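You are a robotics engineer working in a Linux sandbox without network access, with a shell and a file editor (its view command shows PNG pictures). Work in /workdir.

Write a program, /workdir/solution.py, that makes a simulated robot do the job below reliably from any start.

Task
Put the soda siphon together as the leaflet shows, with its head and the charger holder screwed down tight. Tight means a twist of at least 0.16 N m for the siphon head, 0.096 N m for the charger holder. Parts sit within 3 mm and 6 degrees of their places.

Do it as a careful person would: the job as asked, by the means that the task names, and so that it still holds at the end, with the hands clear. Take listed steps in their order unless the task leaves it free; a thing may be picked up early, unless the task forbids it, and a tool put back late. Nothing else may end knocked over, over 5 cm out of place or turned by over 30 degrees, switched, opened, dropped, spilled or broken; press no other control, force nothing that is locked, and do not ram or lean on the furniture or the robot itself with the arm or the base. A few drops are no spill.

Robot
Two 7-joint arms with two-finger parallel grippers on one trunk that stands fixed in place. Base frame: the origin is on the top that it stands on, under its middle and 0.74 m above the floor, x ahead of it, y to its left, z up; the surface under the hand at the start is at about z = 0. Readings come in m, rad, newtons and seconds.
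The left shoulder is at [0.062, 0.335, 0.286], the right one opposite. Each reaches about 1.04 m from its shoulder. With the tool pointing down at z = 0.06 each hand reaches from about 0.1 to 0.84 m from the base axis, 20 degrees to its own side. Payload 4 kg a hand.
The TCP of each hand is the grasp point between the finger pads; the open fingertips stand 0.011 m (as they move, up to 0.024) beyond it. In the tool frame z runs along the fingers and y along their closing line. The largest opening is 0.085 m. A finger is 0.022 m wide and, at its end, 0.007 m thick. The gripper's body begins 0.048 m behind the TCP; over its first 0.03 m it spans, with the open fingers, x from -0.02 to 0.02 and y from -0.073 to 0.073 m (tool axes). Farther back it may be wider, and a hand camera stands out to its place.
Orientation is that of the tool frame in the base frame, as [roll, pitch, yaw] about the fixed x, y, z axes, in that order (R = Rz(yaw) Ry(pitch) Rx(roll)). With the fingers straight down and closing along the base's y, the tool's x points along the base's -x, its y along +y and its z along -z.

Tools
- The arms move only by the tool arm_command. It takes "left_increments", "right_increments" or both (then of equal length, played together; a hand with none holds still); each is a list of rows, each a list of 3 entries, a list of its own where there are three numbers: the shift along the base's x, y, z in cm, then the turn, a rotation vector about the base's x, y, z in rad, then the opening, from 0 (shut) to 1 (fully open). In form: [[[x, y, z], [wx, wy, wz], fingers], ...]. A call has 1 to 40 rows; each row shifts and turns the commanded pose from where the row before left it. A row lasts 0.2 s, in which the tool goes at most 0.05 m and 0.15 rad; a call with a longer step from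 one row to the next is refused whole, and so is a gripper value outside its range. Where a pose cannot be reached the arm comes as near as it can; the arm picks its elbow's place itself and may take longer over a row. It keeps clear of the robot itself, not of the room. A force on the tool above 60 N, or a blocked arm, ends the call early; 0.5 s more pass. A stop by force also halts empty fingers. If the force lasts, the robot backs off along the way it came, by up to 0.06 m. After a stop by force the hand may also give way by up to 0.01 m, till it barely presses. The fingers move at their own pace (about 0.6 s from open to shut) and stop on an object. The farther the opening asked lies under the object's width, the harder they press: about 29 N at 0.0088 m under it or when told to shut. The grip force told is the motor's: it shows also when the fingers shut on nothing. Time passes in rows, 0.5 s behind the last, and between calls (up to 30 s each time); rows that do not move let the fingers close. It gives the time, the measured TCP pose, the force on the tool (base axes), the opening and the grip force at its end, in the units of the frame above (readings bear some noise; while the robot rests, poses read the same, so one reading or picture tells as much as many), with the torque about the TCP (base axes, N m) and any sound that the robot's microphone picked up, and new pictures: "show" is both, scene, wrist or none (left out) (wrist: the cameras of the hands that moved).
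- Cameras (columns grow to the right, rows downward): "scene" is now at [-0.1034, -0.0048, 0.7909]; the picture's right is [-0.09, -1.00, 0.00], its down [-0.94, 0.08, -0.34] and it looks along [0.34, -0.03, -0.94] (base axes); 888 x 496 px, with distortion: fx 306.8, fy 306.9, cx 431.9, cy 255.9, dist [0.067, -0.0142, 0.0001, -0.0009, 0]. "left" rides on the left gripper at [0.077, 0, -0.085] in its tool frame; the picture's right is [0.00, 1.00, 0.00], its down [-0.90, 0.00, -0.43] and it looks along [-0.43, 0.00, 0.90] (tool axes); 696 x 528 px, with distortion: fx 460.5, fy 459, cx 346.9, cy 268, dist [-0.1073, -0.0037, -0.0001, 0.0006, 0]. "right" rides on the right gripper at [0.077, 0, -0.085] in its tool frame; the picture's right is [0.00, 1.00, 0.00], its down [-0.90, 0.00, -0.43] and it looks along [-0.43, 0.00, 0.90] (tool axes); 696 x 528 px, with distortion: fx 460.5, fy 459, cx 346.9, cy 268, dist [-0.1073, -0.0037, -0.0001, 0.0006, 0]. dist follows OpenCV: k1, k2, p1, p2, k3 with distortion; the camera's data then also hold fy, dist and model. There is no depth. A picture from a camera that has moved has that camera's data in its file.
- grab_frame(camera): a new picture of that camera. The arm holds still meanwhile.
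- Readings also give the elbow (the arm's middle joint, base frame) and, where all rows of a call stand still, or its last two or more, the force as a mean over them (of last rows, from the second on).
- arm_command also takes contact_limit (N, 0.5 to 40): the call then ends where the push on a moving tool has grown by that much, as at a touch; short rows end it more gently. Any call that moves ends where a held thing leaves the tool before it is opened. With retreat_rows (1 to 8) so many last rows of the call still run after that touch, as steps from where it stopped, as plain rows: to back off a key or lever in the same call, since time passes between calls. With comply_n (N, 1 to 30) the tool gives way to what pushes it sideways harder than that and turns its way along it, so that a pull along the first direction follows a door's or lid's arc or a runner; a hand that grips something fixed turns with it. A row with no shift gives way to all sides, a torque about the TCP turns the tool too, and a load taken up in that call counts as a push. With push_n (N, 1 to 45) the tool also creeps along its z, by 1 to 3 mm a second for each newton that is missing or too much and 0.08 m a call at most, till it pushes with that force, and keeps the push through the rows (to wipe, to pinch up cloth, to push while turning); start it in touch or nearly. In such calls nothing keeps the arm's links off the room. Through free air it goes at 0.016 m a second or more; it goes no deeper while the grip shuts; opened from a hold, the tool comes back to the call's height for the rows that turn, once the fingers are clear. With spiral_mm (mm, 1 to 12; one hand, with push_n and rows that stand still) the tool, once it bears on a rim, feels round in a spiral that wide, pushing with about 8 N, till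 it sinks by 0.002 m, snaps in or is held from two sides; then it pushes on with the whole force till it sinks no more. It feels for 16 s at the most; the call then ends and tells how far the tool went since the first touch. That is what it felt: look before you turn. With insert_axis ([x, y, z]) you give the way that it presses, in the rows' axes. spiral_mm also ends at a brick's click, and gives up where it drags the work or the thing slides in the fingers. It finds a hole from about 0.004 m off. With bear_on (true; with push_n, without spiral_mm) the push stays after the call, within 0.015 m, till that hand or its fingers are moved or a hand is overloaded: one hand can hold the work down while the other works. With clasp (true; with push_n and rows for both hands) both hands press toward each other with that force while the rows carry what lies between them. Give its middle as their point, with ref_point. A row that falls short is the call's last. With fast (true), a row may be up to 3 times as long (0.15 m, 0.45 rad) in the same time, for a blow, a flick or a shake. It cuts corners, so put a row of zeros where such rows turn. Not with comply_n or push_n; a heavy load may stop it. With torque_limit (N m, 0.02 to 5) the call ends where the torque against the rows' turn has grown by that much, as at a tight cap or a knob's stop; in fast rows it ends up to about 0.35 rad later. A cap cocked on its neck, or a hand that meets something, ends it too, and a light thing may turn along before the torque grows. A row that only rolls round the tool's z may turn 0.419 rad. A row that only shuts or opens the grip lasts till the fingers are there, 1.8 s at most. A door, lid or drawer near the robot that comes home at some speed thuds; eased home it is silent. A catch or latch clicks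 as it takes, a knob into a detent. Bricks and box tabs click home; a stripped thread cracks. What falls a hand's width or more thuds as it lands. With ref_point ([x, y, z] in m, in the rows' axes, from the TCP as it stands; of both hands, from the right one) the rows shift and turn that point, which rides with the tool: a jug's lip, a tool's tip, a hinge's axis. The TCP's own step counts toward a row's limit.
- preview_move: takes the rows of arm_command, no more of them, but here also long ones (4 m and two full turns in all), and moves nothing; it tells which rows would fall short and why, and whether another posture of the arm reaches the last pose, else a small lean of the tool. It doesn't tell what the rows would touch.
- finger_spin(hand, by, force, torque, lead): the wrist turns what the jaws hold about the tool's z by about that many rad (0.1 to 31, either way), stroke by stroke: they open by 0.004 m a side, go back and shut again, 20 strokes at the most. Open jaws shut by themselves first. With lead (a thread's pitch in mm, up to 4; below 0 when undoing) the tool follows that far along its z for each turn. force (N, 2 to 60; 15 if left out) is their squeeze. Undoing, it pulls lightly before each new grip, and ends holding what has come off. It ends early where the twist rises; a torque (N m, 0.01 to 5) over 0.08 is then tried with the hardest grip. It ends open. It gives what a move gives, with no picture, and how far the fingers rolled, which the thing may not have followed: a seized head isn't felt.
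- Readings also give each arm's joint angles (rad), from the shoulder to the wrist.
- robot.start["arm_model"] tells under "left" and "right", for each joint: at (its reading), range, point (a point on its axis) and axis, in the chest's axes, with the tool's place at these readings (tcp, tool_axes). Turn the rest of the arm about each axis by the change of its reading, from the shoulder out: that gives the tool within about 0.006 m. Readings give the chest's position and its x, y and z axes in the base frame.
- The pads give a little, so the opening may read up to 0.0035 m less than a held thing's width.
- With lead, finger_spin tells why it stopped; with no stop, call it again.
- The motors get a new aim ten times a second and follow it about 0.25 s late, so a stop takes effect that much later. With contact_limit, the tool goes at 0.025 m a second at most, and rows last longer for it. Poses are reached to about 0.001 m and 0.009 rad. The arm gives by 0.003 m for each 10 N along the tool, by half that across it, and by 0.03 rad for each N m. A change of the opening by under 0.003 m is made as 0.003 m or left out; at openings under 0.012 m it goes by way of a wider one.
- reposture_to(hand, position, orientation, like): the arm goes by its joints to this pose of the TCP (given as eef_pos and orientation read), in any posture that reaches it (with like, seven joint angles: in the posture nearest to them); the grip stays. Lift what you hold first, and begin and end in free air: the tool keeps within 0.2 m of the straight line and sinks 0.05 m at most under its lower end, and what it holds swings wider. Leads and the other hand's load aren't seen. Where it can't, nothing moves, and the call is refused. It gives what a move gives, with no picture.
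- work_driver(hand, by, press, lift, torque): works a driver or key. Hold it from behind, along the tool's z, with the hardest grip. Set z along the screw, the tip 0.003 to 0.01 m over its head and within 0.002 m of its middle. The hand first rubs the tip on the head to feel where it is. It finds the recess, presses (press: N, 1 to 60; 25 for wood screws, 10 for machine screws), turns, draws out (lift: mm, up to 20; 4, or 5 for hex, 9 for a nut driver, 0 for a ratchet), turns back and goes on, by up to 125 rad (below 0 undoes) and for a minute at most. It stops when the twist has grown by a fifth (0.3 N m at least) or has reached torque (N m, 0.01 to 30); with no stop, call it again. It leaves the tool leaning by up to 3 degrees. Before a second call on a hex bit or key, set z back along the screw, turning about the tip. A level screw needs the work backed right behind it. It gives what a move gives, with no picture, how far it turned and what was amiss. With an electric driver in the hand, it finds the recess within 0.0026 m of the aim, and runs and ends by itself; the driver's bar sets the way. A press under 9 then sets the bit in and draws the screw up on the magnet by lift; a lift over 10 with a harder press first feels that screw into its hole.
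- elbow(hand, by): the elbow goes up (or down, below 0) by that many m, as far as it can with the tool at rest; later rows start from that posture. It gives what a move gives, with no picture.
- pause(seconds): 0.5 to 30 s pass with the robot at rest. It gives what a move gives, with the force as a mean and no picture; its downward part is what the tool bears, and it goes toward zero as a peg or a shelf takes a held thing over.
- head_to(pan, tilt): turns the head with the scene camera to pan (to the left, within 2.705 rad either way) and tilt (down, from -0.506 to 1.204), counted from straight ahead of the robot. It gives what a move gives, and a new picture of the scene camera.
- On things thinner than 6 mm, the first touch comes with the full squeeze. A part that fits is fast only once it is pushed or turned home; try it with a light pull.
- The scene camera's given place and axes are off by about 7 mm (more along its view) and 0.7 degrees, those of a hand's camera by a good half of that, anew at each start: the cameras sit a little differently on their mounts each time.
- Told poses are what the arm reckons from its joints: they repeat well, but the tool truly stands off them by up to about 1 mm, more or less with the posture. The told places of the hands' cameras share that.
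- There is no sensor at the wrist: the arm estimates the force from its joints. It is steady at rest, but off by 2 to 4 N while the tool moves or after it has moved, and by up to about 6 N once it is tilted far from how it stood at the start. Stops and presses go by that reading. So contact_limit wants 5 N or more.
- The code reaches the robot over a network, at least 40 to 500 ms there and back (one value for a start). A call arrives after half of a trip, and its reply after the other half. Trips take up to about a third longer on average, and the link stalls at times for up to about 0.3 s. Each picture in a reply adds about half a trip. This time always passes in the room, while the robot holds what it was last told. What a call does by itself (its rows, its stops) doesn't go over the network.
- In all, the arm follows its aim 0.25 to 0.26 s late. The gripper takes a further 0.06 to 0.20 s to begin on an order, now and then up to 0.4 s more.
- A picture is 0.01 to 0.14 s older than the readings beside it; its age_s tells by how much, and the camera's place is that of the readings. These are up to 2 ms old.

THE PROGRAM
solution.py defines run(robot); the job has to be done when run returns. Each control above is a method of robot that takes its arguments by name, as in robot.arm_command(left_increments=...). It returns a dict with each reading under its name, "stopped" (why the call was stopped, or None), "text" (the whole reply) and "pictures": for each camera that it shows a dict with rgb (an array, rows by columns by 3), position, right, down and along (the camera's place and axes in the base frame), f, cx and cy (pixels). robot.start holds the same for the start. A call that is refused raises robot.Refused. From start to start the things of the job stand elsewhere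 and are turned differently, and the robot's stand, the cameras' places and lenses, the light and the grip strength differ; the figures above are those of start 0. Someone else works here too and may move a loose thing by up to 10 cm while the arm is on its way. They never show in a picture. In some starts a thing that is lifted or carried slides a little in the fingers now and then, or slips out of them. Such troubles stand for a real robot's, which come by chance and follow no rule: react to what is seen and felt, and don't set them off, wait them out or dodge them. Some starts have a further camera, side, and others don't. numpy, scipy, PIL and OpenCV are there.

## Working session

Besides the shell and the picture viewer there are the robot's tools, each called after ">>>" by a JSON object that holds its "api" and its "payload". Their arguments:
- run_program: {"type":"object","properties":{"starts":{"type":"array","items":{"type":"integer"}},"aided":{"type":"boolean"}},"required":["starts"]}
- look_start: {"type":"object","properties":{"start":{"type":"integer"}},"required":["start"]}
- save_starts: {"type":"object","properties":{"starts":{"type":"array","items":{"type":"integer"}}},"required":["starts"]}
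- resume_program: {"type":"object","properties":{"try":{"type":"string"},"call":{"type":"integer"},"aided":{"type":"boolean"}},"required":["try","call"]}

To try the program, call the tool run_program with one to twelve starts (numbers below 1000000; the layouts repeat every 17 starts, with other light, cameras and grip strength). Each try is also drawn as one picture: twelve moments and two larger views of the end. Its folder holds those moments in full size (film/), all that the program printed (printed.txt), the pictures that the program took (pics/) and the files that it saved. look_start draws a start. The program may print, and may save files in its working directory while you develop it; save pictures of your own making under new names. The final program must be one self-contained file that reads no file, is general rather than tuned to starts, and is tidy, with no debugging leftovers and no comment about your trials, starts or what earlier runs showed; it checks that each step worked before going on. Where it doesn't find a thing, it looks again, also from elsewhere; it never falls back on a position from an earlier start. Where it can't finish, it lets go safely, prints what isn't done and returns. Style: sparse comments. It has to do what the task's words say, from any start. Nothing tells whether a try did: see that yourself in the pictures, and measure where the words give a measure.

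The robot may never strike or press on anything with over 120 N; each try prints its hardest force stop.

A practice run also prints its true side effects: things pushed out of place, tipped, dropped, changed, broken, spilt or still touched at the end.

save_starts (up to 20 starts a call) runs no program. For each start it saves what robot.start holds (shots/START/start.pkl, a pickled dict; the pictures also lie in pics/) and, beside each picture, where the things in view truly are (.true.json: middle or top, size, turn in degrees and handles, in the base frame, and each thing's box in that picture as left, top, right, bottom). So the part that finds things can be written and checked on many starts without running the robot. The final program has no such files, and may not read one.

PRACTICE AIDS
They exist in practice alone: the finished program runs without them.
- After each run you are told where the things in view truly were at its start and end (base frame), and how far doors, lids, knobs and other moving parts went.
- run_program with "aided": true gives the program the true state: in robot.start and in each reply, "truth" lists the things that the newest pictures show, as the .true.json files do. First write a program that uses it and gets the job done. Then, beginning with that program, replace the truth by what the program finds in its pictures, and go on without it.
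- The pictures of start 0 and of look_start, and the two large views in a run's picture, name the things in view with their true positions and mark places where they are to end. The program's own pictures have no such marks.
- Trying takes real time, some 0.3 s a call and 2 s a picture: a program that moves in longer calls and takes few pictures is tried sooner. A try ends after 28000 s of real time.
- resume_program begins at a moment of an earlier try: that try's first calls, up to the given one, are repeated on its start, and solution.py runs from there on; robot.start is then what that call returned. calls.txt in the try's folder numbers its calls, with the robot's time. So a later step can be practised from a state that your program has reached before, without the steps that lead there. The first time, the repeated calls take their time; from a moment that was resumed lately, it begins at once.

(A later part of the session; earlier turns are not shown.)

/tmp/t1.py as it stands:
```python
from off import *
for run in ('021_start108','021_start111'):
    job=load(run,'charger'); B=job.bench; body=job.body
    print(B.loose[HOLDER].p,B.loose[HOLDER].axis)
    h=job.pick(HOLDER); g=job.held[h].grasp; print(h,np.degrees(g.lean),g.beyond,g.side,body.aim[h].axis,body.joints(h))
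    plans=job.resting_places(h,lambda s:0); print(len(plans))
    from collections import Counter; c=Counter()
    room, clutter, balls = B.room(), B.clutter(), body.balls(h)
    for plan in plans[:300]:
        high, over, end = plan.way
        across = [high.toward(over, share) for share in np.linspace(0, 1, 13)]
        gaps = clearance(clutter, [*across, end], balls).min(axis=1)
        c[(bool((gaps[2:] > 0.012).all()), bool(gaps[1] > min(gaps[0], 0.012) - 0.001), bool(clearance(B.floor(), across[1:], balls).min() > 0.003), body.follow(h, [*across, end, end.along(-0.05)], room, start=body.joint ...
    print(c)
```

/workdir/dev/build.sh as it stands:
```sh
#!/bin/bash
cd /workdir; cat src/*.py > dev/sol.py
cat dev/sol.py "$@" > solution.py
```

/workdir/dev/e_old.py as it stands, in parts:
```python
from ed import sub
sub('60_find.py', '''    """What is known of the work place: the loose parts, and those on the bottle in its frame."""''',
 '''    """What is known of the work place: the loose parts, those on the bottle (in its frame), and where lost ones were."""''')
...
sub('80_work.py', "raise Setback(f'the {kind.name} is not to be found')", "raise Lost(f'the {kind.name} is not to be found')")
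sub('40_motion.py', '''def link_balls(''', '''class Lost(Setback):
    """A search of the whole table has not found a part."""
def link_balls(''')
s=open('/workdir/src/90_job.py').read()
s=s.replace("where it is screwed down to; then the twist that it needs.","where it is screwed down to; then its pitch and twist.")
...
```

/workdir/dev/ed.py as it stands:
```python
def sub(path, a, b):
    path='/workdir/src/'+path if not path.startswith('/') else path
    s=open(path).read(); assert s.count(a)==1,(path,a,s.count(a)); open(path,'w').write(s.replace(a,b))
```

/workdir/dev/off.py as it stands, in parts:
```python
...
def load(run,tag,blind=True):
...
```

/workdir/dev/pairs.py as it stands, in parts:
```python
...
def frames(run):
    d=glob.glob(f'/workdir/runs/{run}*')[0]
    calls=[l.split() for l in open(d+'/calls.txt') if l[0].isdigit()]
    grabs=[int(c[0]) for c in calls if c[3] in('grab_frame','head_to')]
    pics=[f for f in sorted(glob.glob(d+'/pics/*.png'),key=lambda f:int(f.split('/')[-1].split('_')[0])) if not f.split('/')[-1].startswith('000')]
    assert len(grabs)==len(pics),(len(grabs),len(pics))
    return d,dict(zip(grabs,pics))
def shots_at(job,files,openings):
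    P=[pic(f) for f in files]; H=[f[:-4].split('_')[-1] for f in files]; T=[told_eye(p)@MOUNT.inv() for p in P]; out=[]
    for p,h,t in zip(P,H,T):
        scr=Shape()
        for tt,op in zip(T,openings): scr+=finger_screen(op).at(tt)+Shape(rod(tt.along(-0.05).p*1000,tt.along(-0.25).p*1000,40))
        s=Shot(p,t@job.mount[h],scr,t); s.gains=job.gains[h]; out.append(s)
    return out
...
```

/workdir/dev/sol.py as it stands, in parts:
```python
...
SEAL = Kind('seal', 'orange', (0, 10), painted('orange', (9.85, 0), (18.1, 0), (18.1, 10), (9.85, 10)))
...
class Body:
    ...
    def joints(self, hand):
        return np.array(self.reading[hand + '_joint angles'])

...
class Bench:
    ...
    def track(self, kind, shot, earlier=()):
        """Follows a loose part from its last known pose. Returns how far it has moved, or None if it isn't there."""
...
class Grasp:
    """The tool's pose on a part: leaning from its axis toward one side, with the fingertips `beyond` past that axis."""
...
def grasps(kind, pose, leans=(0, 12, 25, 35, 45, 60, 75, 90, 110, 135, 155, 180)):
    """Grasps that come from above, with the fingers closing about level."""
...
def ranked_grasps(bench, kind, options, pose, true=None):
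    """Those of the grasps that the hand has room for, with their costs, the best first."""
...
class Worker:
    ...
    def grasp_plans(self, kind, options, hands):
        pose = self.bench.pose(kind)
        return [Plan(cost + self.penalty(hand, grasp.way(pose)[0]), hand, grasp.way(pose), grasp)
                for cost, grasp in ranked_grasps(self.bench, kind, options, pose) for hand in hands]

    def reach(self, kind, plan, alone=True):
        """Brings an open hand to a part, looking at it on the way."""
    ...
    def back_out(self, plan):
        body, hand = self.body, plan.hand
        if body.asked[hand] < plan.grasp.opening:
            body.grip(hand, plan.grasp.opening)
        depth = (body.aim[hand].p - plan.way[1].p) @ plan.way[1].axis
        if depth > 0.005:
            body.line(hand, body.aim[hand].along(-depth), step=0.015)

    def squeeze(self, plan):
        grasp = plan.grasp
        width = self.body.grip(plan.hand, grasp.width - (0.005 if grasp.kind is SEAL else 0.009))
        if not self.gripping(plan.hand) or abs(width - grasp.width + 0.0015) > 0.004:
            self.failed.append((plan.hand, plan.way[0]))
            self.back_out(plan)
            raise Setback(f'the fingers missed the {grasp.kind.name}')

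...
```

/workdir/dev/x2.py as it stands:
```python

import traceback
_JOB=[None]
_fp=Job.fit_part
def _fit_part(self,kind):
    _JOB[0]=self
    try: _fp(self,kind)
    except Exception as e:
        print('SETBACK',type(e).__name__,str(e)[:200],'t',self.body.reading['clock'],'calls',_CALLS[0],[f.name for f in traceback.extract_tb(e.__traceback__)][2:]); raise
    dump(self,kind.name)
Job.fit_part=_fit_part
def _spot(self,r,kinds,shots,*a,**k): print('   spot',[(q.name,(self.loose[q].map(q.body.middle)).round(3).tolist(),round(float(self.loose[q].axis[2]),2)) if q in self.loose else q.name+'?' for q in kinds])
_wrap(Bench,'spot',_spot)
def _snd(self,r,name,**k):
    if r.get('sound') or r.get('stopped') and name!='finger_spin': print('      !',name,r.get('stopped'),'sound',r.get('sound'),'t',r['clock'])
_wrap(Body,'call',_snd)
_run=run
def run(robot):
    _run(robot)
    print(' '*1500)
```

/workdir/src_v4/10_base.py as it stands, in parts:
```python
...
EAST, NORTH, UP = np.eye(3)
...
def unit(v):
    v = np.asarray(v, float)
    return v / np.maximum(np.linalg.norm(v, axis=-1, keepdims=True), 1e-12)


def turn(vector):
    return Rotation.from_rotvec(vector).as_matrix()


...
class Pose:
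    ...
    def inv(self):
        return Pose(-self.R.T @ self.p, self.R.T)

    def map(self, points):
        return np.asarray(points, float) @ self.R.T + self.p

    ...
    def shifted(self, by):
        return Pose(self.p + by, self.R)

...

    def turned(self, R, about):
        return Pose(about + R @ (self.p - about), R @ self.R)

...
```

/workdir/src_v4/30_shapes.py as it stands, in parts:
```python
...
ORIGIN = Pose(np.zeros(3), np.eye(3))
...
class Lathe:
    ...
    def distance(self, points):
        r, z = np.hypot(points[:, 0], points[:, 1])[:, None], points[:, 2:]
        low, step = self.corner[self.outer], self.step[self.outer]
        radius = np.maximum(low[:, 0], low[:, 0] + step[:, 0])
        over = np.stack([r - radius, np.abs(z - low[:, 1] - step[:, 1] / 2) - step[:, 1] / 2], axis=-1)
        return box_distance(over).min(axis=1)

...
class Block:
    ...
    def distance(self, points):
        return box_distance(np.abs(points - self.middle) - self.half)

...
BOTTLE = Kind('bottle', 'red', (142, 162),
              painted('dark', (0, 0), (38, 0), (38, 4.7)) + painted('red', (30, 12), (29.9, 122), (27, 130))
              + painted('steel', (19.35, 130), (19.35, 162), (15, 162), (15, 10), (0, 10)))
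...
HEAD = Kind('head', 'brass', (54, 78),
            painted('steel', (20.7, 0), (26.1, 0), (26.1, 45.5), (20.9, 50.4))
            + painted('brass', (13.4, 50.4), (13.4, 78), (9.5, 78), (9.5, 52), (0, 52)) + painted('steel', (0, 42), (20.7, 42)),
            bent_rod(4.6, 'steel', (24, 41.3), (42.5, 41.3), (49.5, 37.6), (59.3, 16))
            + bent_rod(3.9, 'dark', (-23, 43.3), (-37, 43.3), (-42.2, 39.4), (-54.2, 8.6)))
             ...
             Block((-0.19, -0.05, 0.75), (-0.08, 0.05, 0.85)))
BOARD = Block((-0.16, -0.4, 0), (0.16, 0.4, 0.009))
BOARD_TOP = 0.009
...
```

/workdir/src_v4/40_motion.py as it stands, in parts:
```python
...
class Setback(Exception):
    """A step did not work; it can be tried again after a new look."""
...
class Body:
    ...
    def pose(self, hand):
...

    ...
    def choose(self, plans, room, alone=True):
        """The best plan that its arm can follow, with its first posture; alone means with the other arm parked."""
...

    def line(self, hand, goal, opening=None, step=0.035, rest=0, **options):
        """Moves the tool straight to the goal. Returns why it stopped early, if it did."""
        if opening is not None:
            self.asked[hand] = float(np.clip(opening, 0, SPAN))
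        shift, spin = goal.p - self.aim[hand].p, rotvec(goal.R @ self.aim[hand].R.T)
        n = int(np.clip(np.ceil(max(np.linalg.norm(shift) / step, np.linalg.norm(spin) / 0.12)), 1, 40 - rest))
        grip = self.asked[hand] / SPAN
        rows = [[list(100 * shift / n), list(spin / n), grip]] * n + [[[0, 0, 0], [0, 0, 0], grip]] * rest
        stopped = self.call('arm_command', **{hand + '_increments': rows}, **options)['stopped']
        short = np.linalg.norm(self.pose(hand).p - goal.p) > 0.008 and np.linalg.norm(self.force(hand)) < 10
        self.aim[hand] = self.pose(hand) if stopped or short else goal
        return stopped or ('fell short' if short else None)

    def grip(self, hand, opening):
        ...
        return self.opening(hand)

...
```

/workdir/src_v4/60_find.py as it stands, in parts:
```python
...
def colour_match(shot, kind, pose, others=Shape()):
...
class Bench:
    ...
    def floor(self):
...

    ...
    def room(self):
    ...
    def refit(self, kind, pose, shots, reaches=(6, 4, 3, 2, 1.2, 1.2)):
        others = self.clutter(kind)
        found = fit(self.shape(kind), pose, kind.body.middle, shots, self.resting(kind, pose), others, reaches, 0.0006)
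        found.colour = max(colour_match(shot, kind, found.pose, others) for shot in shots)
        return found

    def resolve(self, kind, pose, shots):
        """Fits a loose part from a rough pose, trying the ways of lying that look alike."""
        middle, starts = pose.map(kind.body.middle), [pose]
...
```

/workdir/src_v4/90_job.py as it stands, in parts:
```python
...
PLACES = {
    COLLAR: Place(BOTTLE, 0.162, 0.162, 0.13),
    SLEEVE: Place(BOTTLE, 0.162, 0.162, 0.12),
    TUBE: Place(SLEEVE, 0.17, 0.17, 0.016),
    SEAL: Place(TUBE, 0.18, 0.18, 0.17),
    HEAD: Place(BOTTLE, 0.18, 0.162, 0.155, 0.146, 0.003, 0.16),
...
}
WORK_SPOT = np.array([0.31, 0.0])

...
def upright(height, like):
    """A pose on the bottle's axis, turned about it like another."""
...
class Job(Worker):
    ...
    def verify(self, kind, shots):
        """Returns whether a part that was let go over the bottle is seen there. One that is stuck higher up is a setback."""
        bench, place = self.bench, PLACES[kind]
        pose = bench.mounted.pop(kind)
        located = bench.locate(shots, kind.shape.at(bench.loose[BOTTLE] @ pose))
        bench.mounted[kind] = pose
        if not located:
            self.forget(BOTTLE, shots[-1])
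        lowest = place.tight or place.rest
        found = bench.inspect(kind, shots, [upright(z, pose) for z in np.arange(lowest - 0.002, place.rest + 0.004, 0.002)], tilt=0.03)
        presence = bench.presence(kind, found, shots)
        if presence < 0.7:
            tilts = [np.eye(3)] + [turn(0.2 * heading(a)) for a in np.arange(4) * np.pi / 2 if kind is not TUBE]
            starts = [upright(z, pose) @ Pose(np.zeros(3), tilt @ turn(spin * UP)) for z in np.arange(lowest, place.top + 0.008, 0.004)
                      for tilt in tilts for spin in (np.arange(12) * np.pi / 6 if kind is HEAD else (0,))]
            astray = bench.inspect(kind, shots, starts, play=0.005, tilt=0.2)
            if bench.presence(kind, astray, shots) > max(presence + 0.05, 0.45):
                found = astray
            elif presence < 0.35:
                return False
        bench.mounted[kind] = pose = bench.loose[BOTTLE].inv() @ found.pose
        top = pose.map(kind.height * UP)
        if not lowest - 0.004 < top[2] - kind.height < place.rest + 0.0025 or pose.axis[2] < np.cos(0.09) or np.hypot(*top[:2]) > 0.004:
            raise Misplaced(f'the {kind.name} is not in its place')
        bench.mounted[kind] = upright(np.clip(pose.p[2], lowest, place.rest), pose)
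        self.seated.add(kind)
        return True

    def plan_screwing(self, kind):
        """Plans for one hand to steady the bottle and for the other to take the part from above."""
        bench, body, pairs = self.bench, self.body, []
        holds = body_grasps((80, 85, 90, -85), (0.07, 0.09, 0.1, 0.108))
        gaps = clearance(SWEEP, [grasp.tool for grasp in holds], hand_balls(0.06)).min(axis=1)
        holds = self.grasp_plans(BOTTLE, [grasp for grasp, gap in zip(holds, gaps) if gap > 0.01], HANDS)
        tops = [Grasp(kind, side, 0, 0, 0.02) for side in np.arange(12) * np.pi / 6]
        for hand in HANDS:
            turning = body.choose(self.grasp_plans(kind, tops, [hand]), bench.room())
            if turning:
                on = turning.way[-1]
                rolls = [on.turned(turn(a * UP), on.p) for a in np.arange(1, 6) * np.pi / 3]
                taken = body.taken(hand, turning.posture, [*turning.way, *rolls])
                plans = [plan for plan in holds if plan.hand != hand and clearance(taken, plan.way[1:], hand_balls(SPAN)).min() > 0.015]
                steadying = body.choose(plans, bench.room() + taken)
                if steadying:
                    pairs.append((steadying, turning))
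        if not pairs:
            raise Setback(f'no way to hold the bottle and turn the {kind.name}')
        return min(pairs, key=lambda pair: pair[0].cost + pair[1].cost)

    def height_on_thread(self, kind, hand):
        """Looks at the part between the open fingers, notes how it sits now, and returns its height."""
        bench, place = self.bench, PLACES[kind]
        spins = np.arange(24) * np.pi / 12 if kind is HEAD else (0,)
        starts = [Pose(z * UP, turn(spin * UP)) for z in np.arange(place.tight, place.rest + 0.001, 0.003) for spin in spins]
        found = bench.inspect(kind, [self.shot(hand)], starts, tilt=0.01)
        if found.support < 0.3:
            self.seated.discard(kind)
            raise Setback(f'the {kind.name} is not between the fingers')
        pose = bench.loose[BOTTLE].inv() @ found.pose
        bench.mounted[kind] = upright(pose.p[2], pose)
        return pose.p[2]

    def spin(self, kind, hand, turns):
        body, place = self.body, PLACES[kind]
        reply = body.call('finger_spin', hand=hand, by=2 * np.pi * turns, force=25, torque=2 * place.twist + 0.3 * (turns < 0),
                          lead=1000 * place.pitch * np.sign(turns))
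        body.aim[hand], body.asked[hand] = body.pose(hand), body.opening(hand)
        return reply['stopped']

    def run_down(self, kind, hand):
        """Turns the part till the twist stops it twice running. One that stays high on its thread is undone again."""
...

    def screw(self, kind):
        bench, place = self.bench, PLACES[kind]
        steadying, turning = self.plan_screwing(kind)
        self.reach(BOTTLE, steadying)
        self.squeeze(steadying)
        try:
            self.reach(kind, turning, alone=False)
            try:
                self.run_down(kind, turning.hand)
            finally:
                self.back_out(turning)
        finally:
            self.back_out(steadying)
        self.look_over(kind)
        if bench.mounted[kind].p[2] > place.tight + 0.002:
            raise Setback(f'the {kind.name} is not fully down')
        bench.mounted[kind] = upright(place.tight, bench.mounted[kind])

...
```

```bash
cd /workdir; cat dev/off.py; cat dev/ovs.py; cat dev/pairs.py; cat src/50_fit.py; python3 - <<'E'
import pickle
l,m,b,*_=pickle.load(open('runs/023_start113/state_tube.pkl','rb'))
print(b); print(l['seal'])
E
ls runs/023_start113 | grep ov_ | wc -l
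```

```text
import os; os.environ['OMP_NUM_THREADS']=os.environ['OPENBLAS_NUM_THREADS']='1'
import pickle,glob,time,json,sys
from sol import *
np.set_printoptions(precision=3,suppress=True,linewidth=170)
K={k.name:k for k in KINDS}
class Mock:
    class Refused(Exception): pass
    def __init__(self,start):
        self.start=start; self.r={k:v for k,v in self.start.items() if k not in('pictures','arm_model')}; self.r['stopped']=None
        self.arm={h:Arm(self.start,h) for h in HANDS}; self.n=0
    def set(self,h,q):
        p=self.arm[h].pose(q); self.r[h+'_joint angles']=list(q); self.r[h+'_eef_pos']=list(p.p); self.r[h+'_orientation']=list(Rotation.from_matrix(p.R).as_euler('xyz'))
    def reposture_to(self,hand,position,orientation,like):
        self.r['clock']+=1+np.abs(np.array(like)-self.r[hand+'_joint angles']).max()*1.5; self.n+=1
        self.set(hand,np.array(like)); return dict(self.r)
    def arm_command(self,**k):
        for h in HANDS:
            for sh,w,g in k.get(h+'_increments',()):
                q=np.array(self.r[h+'_joint angles']); p=self.arm[h].pose(q)
                self.set(h,self.arm[h].settle(q[None],Pose(p.p+np.array(sh)/100,turn(w)@p.R))[0][0]); self.r[h+'_opening']=g*SPAN
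        return dict(self.r)
def load(run,tag,blind=True):
    l,m,b,mo,g,aim,asked,st=pickle.load(open(glob.glob(f'/workdir/runs/{run}*/state_{tag}.pkl')[0],'rb'))
    job=Job(Mock(st)); job.bench=Bench(Pose(*b),job.body.frame)
    job.bench.loose={K[k]:Pose(*v) for k,v in l.items()}; job.bench.mounted={K[k]:Pose(*v) for k,v in m.items()}
    job.mount={h:Pose(*v) for h,v in mo.items()}; job.gains=g; job.seated=set(job.bench.mounted); job.done=set(job.seated)
    for h in HANDS: job.body.robot.set(h,job.body.parked(h))
    job.body.reading.update(job.body.robot.r); job.body.aim={h:job.body.pose(h) for h in HANDS}
    if blind:
        job.look_at=lambda *a:None; job.shot=lambda *a:None; job.check_hold=lambda *a:True; job.gripping=lambda h:True
        job.squeeze=lambda plan:job.body.grip(plan.hand,plan.grasp.width)
    return job
def pic(path):
    d=json.load(open(path[:-4]+'.json')); d['rgb']=cv2.imread(path)[...,::-1].copy(); return d
import sys,glob,cv2,numpy as np
# ovs.py run:a-b run:a-b ...
ims=[]
for arg in sys.argv[1:]:
    run,rs=arg.split(':'); d=sorted(glob.glob(f'/workdir/runs/{run}*'))[0]
    for r in rs.split(','):
        a,b=(r.split('-')+[r])[:2]
        ims+=[cv2.imread(f'{d}/ov_{i:03d}.jpg') for i in range(int(a),int(b)+1)]
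ims=[i for i in ims if i is not None]; cols=min(5,len(ims))
while len(ims)%cols: ims.append(ims[0]*0)
cv2.imwrite('/workdir/pics/a.png',np.vstack([np.hstack(ims[i:i+cols]) for i in range(0,len(ims),cols)]))
from off import *
import re
def frames(run):
    d=glob.glob(f'/workdir/runs/{run}*')[0]
    calls=[l.split() for l in open(d+'/calls.txt') if l[0].isdigit()]
    grabs=[int(c[0]) for c in calls if c[3] in('grab_frame','head_to')]
    pics=[f for f in sorted(glob.glob(d+'/pics/*.png'),key=lambda f:int(f.split('/')[-1].split('_')[0])) if not f.split('/')[-1].startswith('000')]
    assert len(grabs)==len(pics),(len(grabs),len(pics))
    return d,dict(zip(grabs,pics))
def shots_at(job,files,openings):
    P=[pic(f) for f in files]; H=[f[:-4].split('_')[-1] for f in files]; T=[told_eye(p)@MOUNT.inv() for p in P]; out=[]
    for p,h,t in zip(P,H,T):
        scr=Shape()
        for tt,op in zip(T,openings): scr+=finger_screen(op).at(tt)+Shape(rod(tt.along(-0.05).p*1000,tt.along(-0.25).p*1000,40))
        s=Shot(p,t@job.mount[h],scr,t); s.gains=job.gains[h]; out.append(s)
    return out
if __name__=='__main__':
    for s in range(100,112):
        d,F=frames(f'021_start{s}'); txt=open(d+'/printed.txt').read()
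        print(s,[(m[0],m[1],[F[c].split('/')[-1] for c in sorted(F) if c<=int(m[1])][-2:]) for m in re.findall(r'DUMP (\w+) [\d.]+ calls (\d+)',txt)])


# ---------------------------------------------------------------- fitting shapes to pictures

def sample(image, uv):
    flat = np.ascontiguousarray(uv.reshape(-1, uv.shape[-2], 2), np.float32)
    values = cv2.remap(image, flat, None, cv2.INTER_LINEAR, borderMode=cv2.BORDER_REPLICATE)
    return values.reshape(uv.shape[:-1] + image.shape[2:])


def told_eye(picture):
    axes = np.column_stack([picture['right'], picture['down'], picture['along']])
    return Pose(picture['position'], Rotation.from_matrix(axes).as_matrix())


class Shot:
    """A picture, where it was taken from, and what of the robot blocks the view."""

    def __init__(self, picture, eye, screen=Shape(), tool=None):
        self.eye, self.screen, self.tool, self.gains = eye, screen, tool, np.ones(3, np.float32)
        self.focal = np.array([picture['f'], picture.get('fy', picture['f'])])
        self.centre = np.array([picture['cx'], picture['cy']])
        self.dist = np.array(picture.get('dist', np.zeros(5)), float)
        self.rgb = cv2.GaussianBlur(picture['rgb'].astype(np.float32), (0, 0), 0.7)
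        self.size = np.array(self.rgb.shape[1::-1])
        self.tones = self.rgb @ np.array([[0.3, 0.5, 0.2], [1.2, -1.2, 0], [-0.5, -0.5, 1]], np.float32).T
        self.cache = {}

    def within(self, frame):
        """The same picture with its geometry in another frame."""
        other = copy.copy(self)
        other.eye, other.screen = frame.inv() @ self.eye, self.screen.at(frame.inv())
        return other

    def project(self, points):
        local = self.eye.unmap(points)
        xy = local[..., :2] / np.maximum(local[..., 2:], 0.005)
        r2 = (xy ** 2).sum(axis=-1, keepdims=True)
        k1, k2, p1, p2, k3 = self.dist
        skewed = 2 * xy * (xy @ np.array([p2, p1]))[..., None] + r2 * [p2, p1]
        bent = np.minimum(r2, 2.0 if k1 < 0 else 4.0)
        return (xy * (1 + bent * (k1 + bent * (k2 + bent * k3))) + skewed * (r2 < 4)) * self.focal + self.centre

    def rays(self, uv):
        matrix = np.array([[self.focal[0], 0, self.centre[0]], [0, self.focal[1], self.centre[1]], [0, 0, 1]])
        xy = cv2.undistortPoints(np.asarray(uv, float).reshape(-1, 1, 2), matrix, self.dist)[:, 0]
        return unit(np.c_[xy, np.ones(len(xy))] @ self.eye.R.T)

    def on_level(self, uv, z):
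        rays = self.rays(uv)
        return self.eye.p + rays * ((z - self.eye.p[2]) / np.minimum(rays[:, 2:], -0.05))

    def pixel_size(self, point):
        return np.linalg.norm(point - self.eye.p) / self.focal[0]

    def shows(self, points, others=Shape(), border=4):
        uv = self.project(points)
        seen = ((uv > border) & (uv < self.size - 1 - border)).all(axis=1) & (self.eye.unmap(points)[:, 2] > 0.02)
        seen[seen] = ~(self.screen + others).hides(self.eye.p, points[seen])
        return seen

    def outline(self, shape, middle, others=Shape(), pixels=4):
        """Visible outline points of a shape, their pixels and normals, and the share of the outline in view."""
        points, tangents = shape.outline(self.eye.p, pixels * self.pixel_size(middle))
        apart = np.unique(np.round(self.project(points) / (0.6 * pixels)) @ [1, 1e5], return_index=True)[1]
        seen = self.shows(points[apart], others)
        points, tangents = points[apart][seen], tangents[apart][seen]
        uv = self.project(points)
        normals = unit(self.project(points + 1e-4 * tangents) - uv)[:, ::-1] * [1, -1]
        return points, uv, normals, seen.mean() if len(seen) else 0.0

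    def edges(self, uv, normals, reach):
        """For each point the offset of the likeliest edge along its normal, and that edge's strength from 0 to 1."""
        steps = np.arange(-np.ceil(2 * reach) - 2, np.ceil(2 * reach) + 2.1, 0.5)
        line = uv[:, None] + steps[:, None] * normals[:, None]
        side = (normals[:, ::-1] * [1, -1])[:, None]
        tones = sum(sample(self.tones, line + k * side) for k in (-1.2, 0, 1.2)) / 3
        slope = np.linalg.norm(tones[:, 2:] - tones[:, :-2], axis=-1)
        before, at, after = slope[:, :-2], slope[:, 1:-1], slope[:, 2:]
        strength = at ** 2 / (at ** 2 + (3 + 0.04 * tones[:, 2:-2, 0]) ** 2) * ((at > before) & (at >= after))
        offset = steps[2:-2] + 0.25 * (before - after) / np.minimum(before - 2 * at + after, -1e-6) * (strength > 0)
        best = (strength * np.exp(-0.5 * (offset / reach) ** 2)).argmax(axis=1)
        return offset[np.arange(len(uv)), best], strength[np.arange(len(uv)), best]


class Fit:
    """A pose, how well the pictures bear it out (0 to 1), and the share of the outline that was in view."""

    def __init__(self, pose, support=0.0, seen=0.0, slip=()):
        self.pose, self.support, self.seen, self.slip, self.colour = pose, support, seen, slip, 0.0

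    @property
    def merit(self):
        return self.support + 0.2 * self.colour + 0.2 * min(self.seen, 0.8) - 0.1


def nudged(pose, pivot, twist):
    return pose.turned(turn(twist[3:6]), pivot).shifted(twist[:3])


def fit(shapes, pose, middle, shots, prior=None, others=Shape(), reaches=(5, 3, 2, 1.2, 1.2), play=0.0003):
    """Moves a shape (or one shape per shot) till its outline lies on edges. Each camera may be off by `play`."""
    shapes = shapes if isinstance(shapes, list) else [shapes] * len(shots)
    slip, support, seen = np.zeros((len(shots), 2)), 0.0, 0.0
    for reach in reaches:
        pivot = pose.map(middle)
        rows, misses, weights, seen = [], [], [], 0.0
        for i, (shot, shape) in enumerate(zip(shots, shapes)):
            points, uv, normals, share = shot.outline(shape.at(pose), pivot, others)
            if len(points) < 6:
                continue
            seen = max(seen, share)
            offset, strength = shot.edges(uv + slip[i], normals, reach)
            pull = np.stack([((shot.project(points + 1e-5 * axis) - uv) * normals).sum(axis=1) / 1e-5 for axis in np.eye(3)], axis=1)
            row = np.zeros((len(points), 6 + slip.size))
            row[:, :3], row[:, 3:6], row[:, 6 + 2 * i:8 + 2 * i] = pull, np.cross(points - pivot, pull), normals
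            rows.append(row)
            misses.append(offset)
            weights.append(np.c_[strength, np.full(len(points), min(1, 60 / len(points)))])
        if not rows:
            return Fit(pose)
        A, miss, (strength, thinning) = np.vstack(rows), np.concatenate(misses), np.vstack(weights).T
        firm = np.repeat(np.array([shot.pixel_size(pivot) for shot in shots]) / (play if len(shots) > 1 else 1e-6), 2)
        B, b = np.diag(np.r_[np.full(3, 100.0), np.full(3, 4.0), firm]), np.r_[np.zeros(6), -firm * slip.ravel()]
        if prior is not None:
            now = prior(pose)
            change = np.stack([(prior(nudged(pose, pivot, 1e-5 * axis)) - now) / 1e-5 for axis in np.eye(6)], axis=1)
            B, b = np.vstack([B, np.c_[change, np.zeros((len(now), slip.size))]]), np.r_[b, -now]
        step = np.zeros(A.shape[1])
        for scale in (1.0, 0.6, 0.4, 0.4):
            weight = 4 * strength * thinning / (1 + ((miss - A @ step) / (scale * reach)) ** 2) ** 2
            step = np.linalg.solve(A.T @ (weight[:, None] * A) + B.T @ B, A.T @ (weight * miss) + B.T @ b)
        pose, slip = nudged(pose, pivot, step), slip + step[6:].reshape(-1, 2)
        support = float(np.mean(strength * np.exp(-0.5 * (miss - A @ step) ** 2)))
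    return Fit(pose, support, seen, slip)


class Wire:
    """Straight edges that hide nothing."""
    middle, bound = np.zeros(3), 0.0

    def __init__(self, ends):
        self.ends = np.array(ends, float)

    def outline(self, eye, spacing):
        counts = np.maximum(2, (np.linalg.norm(self.ends[:, 1] - self.ends[:, 0], axis=1) / spacing).astype(int))
        points = [np.linspace(a, b, n) for (a, b), n in zip(self.ends, counts)]
        return np.vstack(points), np.repeat(unit(self.ends[:, 1] - self.ends[:, 0]), counts, axis=0)


# Edges of a finger pad in mm: along the tool's x, outward from the pad's face, and from the fingertip.
PAD_EDGES = np.array([
    [(-6, 0, 0), (6, 0, 0)],
    [(-11, 0, -5), (-11, 0, -24)],
    [(10, 1.8, -1.95), (10, 6.3, -1.95)],
    [(11, 6.6, -4), (11, 6.6, -35)],
    [(11, 1.5, -4), (11, 1.5, -35)],
    [(7, 13.5, -10), (7, 13.5, -28)],
    [(11, 2, -37.5), (11, 6.8, -37.5)],
]) / 1000


def pad_wire(opening):
    edges = PAD_EDGES if opening > 0.02 else PAD_EDGES[[2, 3, 5, 6]]
    edges = edges + [0, opening / 2, fingertip(opening)]
    return Shape(Wire(np.vstack([edges, edges * [1, -1, 1]])))


def finger_screen(opening):
    """What the fingers hide from the hand's camera, in the tool frame."""
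    y, tip = opening / 2, fingertip(opening)
    boxes = [((-0.0118, y - 0.0006, tip - 0.04), (0.0118, y + 0.008, tip + 0.001)),
             ((-0.008, y, tip - 0.04), (0.008, y + 0.0155, tip - 0.005)),
             ((-0.015, y + 0.001, -0.07), (0.015, y + 0.022, tip - 0.036)),
             ((-0.012, y + 0.01, -0.08), (0.012, y + 0.04, tip - 0.043)),
             ((-0.012, y + 0.02, -0.08), (0.012, y + 0.07, tip - 0.055))]
    return Shape(*[Block(np.array(low) * flip, np.array(high) * flip) for low, high in boxes for flip in ([1, 1, 1], [1, -1, 1])])


def calibrate(pictures, openings):
    """The camera's true place on the hand, from the finger pads that it sees."""
    shots, wires = [Shot(picture, MOUNT) for picture in pictures], [pad_wire(opening) for opening in openings]
    grid = np.stack(np.meshgrid(np.arange(-40, 41, 1.5), np.arange(-40, 41, 1.5)), axis=-1).reshape(-1, 2)
    fits = []
    for depth in np.arange(-0.016, 0.0161, 0.0016):
        pose = Pose(depth * unit(-MOUNT.p), np.eye(3))
        outlines = [shot.outline(wire.at(pose), pose.p, pixels=6) for shot, wire in zip(shots, wires)]
        score = sum(edge_match(shot, uv + grid[:, None], normals) for shot, (_, uv, normals, _) in zip(shots, outlines))
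        shift = grid[score.argmax()] / shots[0].focal * MOUNT.unmap(pose.p)[2]
        fits.append(fit(wires, pose.shifted(MOUNT.R[:, :2] @ shift), np.zeros(3), shots, lambda p: rotvec(p.R) / 0.004,
                        reaches=(3, 2, 2, 1.2, 1.2, 1.2), play=0.00003))
    best = max(fits, key=lambda found: found.support)
    return best.pose.inv() @ MOUNT, best.support


def edge_match(shot, outlines, normals, blur=0.8):
    """How well each of many like outlines (in pixels) lies on edges of its own direction."""
    if blur not in shot.cache:
        dx, dy = (cv2.Sobel(shot.tones, cv2.CV_32F, *order) / 8 for order in ((1, 0), (0, 1)))
        xx, xy, yy = (dx * dx).sum(axis=2), (dx * dy).sum(axis=2), (dy * dy).sum(axis=2)
        grain = np.dstack([xx - yy, 2 * xy]) / (xx + yy + (3 + 0.04 * shot.tones[..., 0]) ** 2)[..., None]
        shot.cache[blur] = cv2.GaussianBlur(grain, (0, 0), blur)
    grain = sample(shot.cache[blur], outlines)
    match = grain[..., 0] * (normals[:, 0] ** 2 - normals[:, 1] ** 2) + grain[..., 1] * 2 * normals[:, 0] * normals[:, 1]
    return np.maximum(match, 0).mean(axis=1)


def slide_search(shots, shape, pose, middle, slides, others, pixels=6, blur=1.8):
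    """The shift, of those given, that lays a shape's outline best on edges: its score and the shifted pose."""
    score = np.zeros(len(slides))
    for shot in shots:
        points, uv, normals, share = shot.outline(shape.at(pose), pose.map(middle), others, pixels)
        if share >= 0.25 and len(uv) >= 8:
            drift = np.stack([shot.project(points + step) - shot.project(points - step) for step in 0.005 * np.eye(3)]) / 0.01
            score += share ** 0.3 * edge_match(shot, uv + np.tensordot(slides, drift, 1), normals, blur)
    return score.max(), pose.shifted(slides[score.argmax()] * score.any())


def register(shot, shape, middle, others, span):
    """Shifts a picture, by up to `span` at the shape, so that its edges lie on the shape's outline."""
    _, uv, normals, _ = shot.outline(shape, middle, others, 6)
    if len(uv) > 20:
        shifts = lattice(EAST, NORTH, span / shot.pixel_size(middle), 1.0)[:, :2]
        shot.centre = shot.centre + shifts[edge_match(shot, uv + shifts[:, None], normals, 1.2).argmax()]


def near(pose, point, shift, tilt):
    """A prior for the fit: a point of the shape and its axes stay about where they are."""
    return lambda p: np.r_[(p.map(point) - pose.map(point)) / shift, rotvec(p.R @ pose.R.T) / tilt]


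def lattice(a, b, span, step):
    steps = np.linspace(-span, span, 2 * int(span / step) + 1)
    return (steps[:, None, None] * a + steps[:, None] * b).reshape(-1, 3)
(array([ 3.57706762e-01,  7.15500496e-02, -6.66030838e-07]), array([[ 9.99999394e-01,  1.10060339e-03,  7.08357206e-09],
       [-1.10060339e-03,  9.99999394e-01, -1.18839787e-07],
       [-7.21436324e-09,  1.18831919e-07,  1.00000000e+00]]))
(array([0.22947172, 0.05182144, 0.00737138]), array([[ 5.18027205e-01, -8.55364052e-01, -3.90493820e-04],
       [ 8.55363852e-01,  5.18027352e-01, -5.86583164e-04],
       [ 7.04028632e-04, -3.01482605e-05,  9.99999752e-01]]))
153
```

```bash
cd /workdir; cat dev/ed.py; cat > /tmp/e.py <<'E'
from ed import sub
sub('30_shapes.py', "BOARD = Block((-0.16, -0.4, 0), (0.16, 0.4, 0.009))", "BOARD = Block((-0.16, -0.4, -0.05), (0.16, 0.4, 0.009))")
sub('60_find.py', """        found.colour = max(colour_match(shot, kind, found.pose, others) for shot in shots)
        return found
""", """        found.colour = max(colour_match(shot, kind, found.pose, others) for shot in shots)
        sunk, back = -self.floor().distance(found.pose.map(kind.hull)).min(), unit(shots[0].eye.p - found.pose.p)
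        found.pose = found.pose.shifted(np.clip(sunk, 0, 0.004) * back / max(back[2], 0.5))
        return found
""")
sub('40_motion.py', "def line(self, hand, goal, opening=None, step=0.035, rest=0, **options):", "def line(self, hand, goal, opening=None, step=0.035, arc=0.12, rest=0, **options):")
sub('40_motion.py', "np.linalg.norm(spin) / 0.12)), 1, 40 - rest))", "np.linalg.norm(spin) / arc)), 1, 40 - rest))")
sub('90_job.py', """        pose = bench.loose[BOTTLE].inv() @ found.pose
        bench.mounted[kind] = upright(pose.p[2], pose)
        return pose.p[2]
""", """        pose = bench.loose[BOTTLE].inv() @ found.pose
        bench.loose[BOTTLE] @= ORIGIN.shifted(pose.map(kind.height * UP) * [1, 1, 0])
        bench.mounted[kind] = upright(pose.p[2], pose)
        return pose.p[2]
""")
sub('90_job.py', """notes how it sits now, and returns its height.""", """notes how it sits now and where the bottle has crept. Returns its height.""")
sub('90_job.py', """force=25, torque=2 * place.twist + 0.3 * (turns < 0),
""", """force=25, torque=SPIN_TWIST * (1 if turns > 0 else 3),
""")
sub('90_job.py', """WORK_SPOT = np""", """SPIN_TWIST = 0.2
WORK_SPOT = np""")
sub('90_job.py', """    def screw(self, kind):
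        bench, place = self.bench, PLACES[kind]
        steadying, turning = self.plan_screwing(kind)
        self.reach(BOTTLE, steadying)
        self.squeeze(steadying)
        try:
            self.reach(kind, turning, alone=False)
            try:
                self.run_down(kind, turning.hand)
            finally:
                self.back_out(turning)
        finally:
""", """    def plan_leverage(self, hand):
        \"\"\"Plans a grip on the head's body, between spout and lever, which can twist twice as hard as one on its stub.\"\"\"
        plans = []
        for plan in self.grasp_plans(HEAD, [Grasp(HEAD, side, 0, 0, 0.022, (0.024, 0.045)) for side in (0, np.pi)], [hand]):
            overhead, outside, on = plan.way
            plans.append(plan._replace(way=[overhead, outside, on.rolled(0.6), on]))
        return self.body.choose(plans, self.bench.room(), alone=False)

    def tighten(self, kind, hand):
        \"\"\"Turns the part slowly, in the hardest grip, till double the twist asked for has stopped it twice.\"\"\"
        body, wide = self.body, self.body.asked[hand]
        for angle in (0.35, 0.3):
            body.grip(hand, 0)
            stopped = body.line(hand, body.aim[hand].rolled(angle), arc=0.012, torque_limit=2 * PLACES[kind].twist)
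            body.grip(hand, wide)
            if 'torque' not in (stopped or ''):
                raise Setback(f'the {kind.name} does not get tight')

    def work_on(self, plan, action):
        self.reach(plan.grasp.kind, plan, alone=False)
        try:
            action(plan.grasp.kind, plan.hand)
        finally:
            self.back_out(plan)

    def screw(self, kind):
        bench, place = self.bench, PLACES[kind]
        steadying, turning = self.plan_screwing(kind)
        self.reach(BOTTLE, steadying)
        self.squeeze(steadying)
        try:
            self.work_on(turning, self.run_down)
            if kind is HEAD and (levering := self.plan_leverage(turning.hand)):
                self.work_on(levering, self.tighten)
        finally:
""")
sub('90_job.py', "rolls = [on.turned(turn(a * UP), on.p) for a in np.arange(1, 6) * np.pi / 3]", "rolls = [on.rolled(-angle) for angle in np.arange(1, 6) * np.pi / 3]")
sub('10_base.py', """    def turned(self, R, about):""", """    def rolled(self, by):
        return Pose(self.p, self.R @ turn(by * UP))

    def turned(self, R, about):""")
E
PYTHONPATH=dev python3 /tmp/e.py; grep -n "rest=" src/*.py; grep -n "BOARD\b" src/*.py | cut -c1-160
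```

```text
def sub(path, a, b):
    path='/workdir/src/'+path if not path.startswith('/') else path
    s=open(path).read(); assert s.count(a)==1,(path,a,s.count(a)); open(path,'w').write(s.replace(a,b))
src/40_motion.py:143:    def line(self, hand, goal, opening=None, step=0.035, arc=0.12, rest=0, **options):
src/30_shapes.py:255:BOARD = Block((-0.16, -0.4, -0.05), (0.16, 0.4, 0.009))
src/60_find.py:58:    score = cv2.blur(vote, tuple(np.round(2 * BOARD.half[[1, 0]] / 0.004).astype(int)))
src/60_find.py:81:        return Shape(TABLE, (BOARD, self.board))
src/60_find.py:105:        return box_distance(np.abs(self.board.unmap(points)[..., :2]) - BOARD.half[:2])
src/60_find.py:115:        x, y = BOARD.half[:2]
src/80_work.py:295:        plans, floor = [], Shape((BOARD, ORIGIN))
```

```bash
cd /workdir; dev/build.sh dev/dbg.py dev/x2.py; python3 -c "import solution"; cat dev/t_det.py; cat dev/t_plan.py; cat dev/t1.py; ls data shots | head -60
```

```text
from vis import *
import sys
from multiprocessing import Pool
M=mounts(); P=loadposes(); BP=L('boards.pkl')
FR=POST+Shape(rod((62,335,0),(62,335,350),55),rod((62,-335,0),(62,-335,350),55))
def one(s):
    out=[]; ims=[]; T=truth(s); A=shots_of(s,sys.argv[1],M)
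    for S in ([A] if len(sys.argv)>2 else [[a] for a in A]):
        B=Bench(Pose(*BP[s]),FR); row=[]
        for k in SEARCH_ORDER:
            t0=time.time(); B.spot([k],S); dt=time.time()-t0
            if (s,k.name) not in P: continue
            p=P[s,k.name]; c=p.map(k.body.middle)
            oth=sum((q.shape.at(P[s,q.name]) for q in KINDS if q is not k and (s,q.name) in P),B.fixtures())
            seen,sh=max(((sh.outline(k.shape.at(p),c,oth)[3],sh) for sh in S),key=lambda x:x[0])
            if k in B.where:
                f=B.last; e=np.linalg.norm(f.pose.map(k.body.middle)-c)*1000; a=np.degrees(angle_between(f.pose.axis,p.axis))
                if k is HEAD: a=np.degrees(np.linalg.norm(rotvec(f.pose.R@p.R.T)))
                st='ok' if e<6 and a<18 else 'WRONG'
                out.append((s,os.path.basename(sh.file),k.name,st,seen,e,a,f.support,f.colour,dt))
                if st=='WRONG':
                    cc=f.pose.map(k.body.middle); sh=max(S,key=lambda sh:sh.outline(k.shape.at(f.pose),cc)[3])
                    ims.append(label(overlay(sh,[k.shape.at(f.pose)],cc,1.5*k.body.bound/sh.pixel_size(cc),size=240),f'W {s} {k.name} {f.support:.2f} {f.colour:.2f}'))
            else:
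                st='MISS' if seen>0.8 else 'na'; g=B.refit(k,p,S) if st=='MISS' else Fit(p)
                out.append((s,os.path.basename(sh.file),k.name,st,seen,0,0,g.support,g.colour,dt))
                if st=='MISS': ims.append(label(overlay(sh,[k.shape.at(p)],c,2*k.body.bound/sh.pixel_size(c),size=240),f'M {s} {k.name} {g.support:.2f} {g.colour:.2f}'))
    return out,ims
if __name__=='__main__':
    with Pool(2) as p: R=p.map(one,range(17))
    O=sum((r[0] for r in R),[]); ims=sum((r[1] for r in R),[])
    for o in O:
        if o[3] in('WRONG','MISS'): print(*[round(x,2) if isinstance(x,float) else x for x in o])
    for k in KINDS:
        A=np.array([o[4:] for o in O if o[2]==k.name and o[3]=='ok'])
        print(k.name,len(A),'err',np.percentile(A[:,1],[50,100]),'ang',np.percentile(A[:,2],[50,100]),'sup',np.percentile(A[:,3],[0,10,50]),'col',np.percentile(A[:,4],[0,10,50]),'t',np.mean([o[-1] for o in O if o[2]==k.name]).round(2))
    if ims: tile(ims[:35],7)
from mock import *
import sys,traceback
from multiprocessing import Pool
def one(s):
    job=make(s); B=job.bench; row=[]; t0=time.time()
    try:
        if BOTTLE not in B.loose: return
        a=B.loose[BOTTLE].p.copy(); job.ready_bottle(); row.append(f'{a[:2]}->{B.loose[BOTTLE].p[:2]} {time.time()-t0:.0f}s')
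        for k in KINDS[1:]:
            pl=PLACES[k]
            if k in B.loose:
                for i in range(3):
                    h=job.pick(k); lean=np.degrees(job.held[h].grasp.lean); plan=job.bring(k,h)
                    if plan: break
                    job.put_down(h); row.append(f'{k.name[:4]} {lean:.0f} PUT')
                else: row.append('FAIL'); break
                hs=job.watch(h,B.loose[BOTTLE].map(pl.rim*UP),plan.way)
                job.move(h,plan.way[2]); job.let_go(h)
                row.append(f'{k.name[:4]} {h[0]}{lean:.0f} c{plan.cost:.1f}'+(' NOWATCH' if len(hs)<2 else ''))
            B.mounted[k]=Pose(pl.rest*UP,np.eye(3))
            if pl.twist:
                st,tu=job.plan_screwing(k); job.reach(BOTTLE,st); job.reach(k,tu,alone=False); job.back_out(tu); job.back_out(st)
                row.append(f'screw {st.hand[0]}{np.degrees(st.grasp.lean):.0f} {st.cost:.1f} {tu.cost:.1f}'); B.mounted[k]=Pose(pl.tight*UP,np.eye(3))
        for h in HANDS: job.park(h)
    except Setback as e: row.append('SETBACK '+str(e))
    except Exception: traceback.print_exc()
    print(s,' | '.join(row),f'{time.time()-t0:.0f}s',job.body.robot.n,flush=True)
with Pool(2) as p: p.map(one,[int(a) for a in sys.argv[1:]] or range(17),1)
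from off import *
order=list(PLACES)
for s in map(int,sys.argv[1:]):
  for state,k in (('charger',HOLDER),('seal',HEAD),('collar',SLEEVE),('head',CHARGER),('sleeve',TUBE),('tube',SEAL)):
    try: job=load(f'021_start{s}',state)
    except IndexError: continue
    B=job.bench; body=job.body; job.holding_shot=lambda h:None; out=[]; t0=time.time()
    sl=job.swing_load
    job.swing_load=lambda p:(out.append('swing'),sl(p))
    if k not in B.loose: continue
    try:
        for i in range(2):
            h=job.pick(k); out.append(f'{h[0]}{np.degrees(job.held[h].grasp.lean):.0f}')
            if i==0: job.put_down(h); out.append(f'down {B.loose[k].axis[2]:.1f}')
        out.append(bool(job.bring(k,h)))
    except Setback as e: out.append('!! '+str(e))
    print(s,k.name,out,f'{time.time()-t0:.0f}s',flush=True)
data:
0
1
10
11
12
13
14
15
16
2
3
4
5
6
7
8
9

shots:
0
1
10
11
12
13
14
15
16
2
3
4
5
6
7
8
9
```

```bash
cd /workdir/dev; cat > t8.py <<'E'
from pairs import *
d,F=frames('023_start113'); job=load('023_start113','tube'); B=job.bench
for c in sorted(F):
    if 176<c<260:
        sh=shots_at(job,[F[c]],[0.085])[0]
        r=B.track(SEAL,sh)
        print(c,F[c][-14:],r and round(r*1000,1),B.loose[SEAL].p*1000,len(ranked_grasps(B,SEAL,grasps(SEAL,B.loose[SEAL]),B.loose[SEAL])))
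E
python3 t8.py; cat > t9.py <<'E'
from off import *
for s in (101,102,104,105,106,108,111,112,113,114,115,116):
    out=[]; t0=time.time()
    for a in (0,0.8,1.6,2.4):
        job=load(f'023_start{s}','head'); B=job.bench; body=job.body
        B.mounted[HEAD]=Pose(0.155*UP,turn(a*UP))
        st,tu=job.plan_screwing(HEAD); job.reach(BOTTLE,st); body.grip(st.hand,0.058); job.reach(HEAD,tu,alone=False); 
        B.mounted[HEAD]=Pose(0.146*UP,turn((a+0.3)*UP)); job.back_out(tu)
        p=job.plan_leverage(tu.hand)
        if p: job.reach(HEAD,p,alone=False)
        out.append(p and (round(p.cost,1),round(body.joints(tu.hand)[6],1)))
    print(s,out,round(time.time()-t0),flush=True)
E
python3 t9.py
```

```text
182 s/212_left.png 1.8 [229.138  52.573   9.013] 187
185 s/215_left.png 0.0 [229.178  52.558   9.014] 187
188 s/218_left.png 0.4 [228.851  52.289   9.023] 188
190 s/221_left.png 0.3 [228.892  52.011   9.035] 188
194 s/225_left.png 0.6 [228.671  52.554   9.011] 191
197 s/228_left.png 0.7 [228.932  51.933   9.018] 191
199 s/231_left.png 0.5 [228.915  52.411   9.034] 188
203 s/235_left.png 0.4 [228.929  52.027   9.015] 188
206 s/238_left.png 0.4 [228.569  52.309   9.02 ] 192
208 s/240_left.png 0.3 [228.833  52.324   9.029] 190
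212 s/245_left.png 0.2 [228.658  52.359   9.004] 188
215 s/248_left.png 0.0 [228.642  52.387   9.017] 190
217 s/250_left.png 0.2 [228.743  52.281   9.039] 192
221 s/255_left.png 0.2 [228.647  52.135   9.002] 187
224 s/258_left.png 0.6 [228.634  52.738   9.031] 192
226 s/260_left.png 0.2 [228.745  52.554   9.033] 191
230 s/264_left.png 0.3 [228.75   52.264   9.026] 187
233 s/268_left.png 0.4 [228.936  52.636   9.028] 191
235 s/270_left.png 0.2 [228.956  52.439   9.032] 192
239 s/274_left.png 0.6 [228.33   52.415   9.023] 187
242 s/277_left.png 0.5 [228.781  52.676   9.027] 192
244 s/279_left.png 0.4 [229.066  52.427   9.028] 189
248 s/284_left.png 0.5 [228.607  52.509   9.021] 188
251 s/287_left.png 0.3 [228.932  52.531   9.027] 192
254 s/290_left.png 0.6 [228.385  52.565   9.016] 188
257 /294_right.png 1.6 [229.622  51.528   9.128] 187
259 /296_right.png 0.4 [229.371  51.822   9.093] 187
101 [(np.float64(0.3), np.float64(2.5)), (np.float64(0.5), np.float64(0.2)), (np.float64(0.4), np.float64(1.0)), (np.float64(0.4), np.float64(1.8))] 6
102 [(np.float64(0.3), np.float64(2.4)), (np.float64(0.5), np.float64(0.0)), (np.float64(0.4), np.float64(0.8)), (np.float64(0.3), np.float64(1.6))] 4
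104 [(np.float64(0.2), np.float64(2.7)), (np.float64(0.4), np.float64(0.3)), (np.float64(0.4), np.float64(1.1)), (np.float64(0.3), np.float64(1.9))] 4
105 [(np.float64(0.3), np.float64(2.4)), (np.float64(0.5), np.float64(0.0)), (np.float64(0.4), np.float64(0.8)), (np.float64(0.3), np.float64(1.6))] 4
106 [(np.float64(0.3), np.float64(2.4)), (np.float64(0.5), np.float64(0.1)), (np.float64(0.4), np.float64(0.9)), (np.float64(0.4), np.float64(1.7))] 5
108 [(np.float64(0.4), np.float64(-0.8)), (np.float64(0.4), np.float64(0.0)), (np.float64(0.5), np.float64(0.8)), (np.float64(0.3), np.float64(-1.5))] 5
111 [(np.float64(0.3), np.float64(2.3)), (np.float64(0.5), np.float64(-0.0)), (np.float64(0.5), np.float64(0.8)), (np.float64(0.4), np.float64(1.6))] 5
112 [(np.float64(0.2), np.float64(2.0)), (np.float64(0.3), np.float64(1.2)), (np.float64(0.3), np.float64(0.4)), (np.float64(0.4), np.float64(-0.4))] 5
113 [(np.float64(0.6), np.float64(-0.3)), (np.float64(0.5), np.float64(0.5)), (np.float64(0.4), np.float64(1.3)), (np.float64(0.3), np.float64(2.1))] 4
114 [(np.float64(0.2), np.float64(2.7)), (np.float64(0.4), np.float64(0.3)), (np.float64(0.3), np.float64(1.1)), (np.float64(0.2), np.float64(1.9))] 4
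115 [(np.float64(0.4), np.float64(0.2)), (np.float64(0.3), np.float64(1.0)), (np.float64(0.2), np.float64(1.8)), (np.float64(0.1), np.float64(2.6))] 4
116 [(np.float64(0.3), np.float64(2.7)), (np.float64(0.5), np.float64(0.4)), (np.float64(0.4), np.float64(1.2)), (np.float64(0.3), np.float64(2.0))] 4
```

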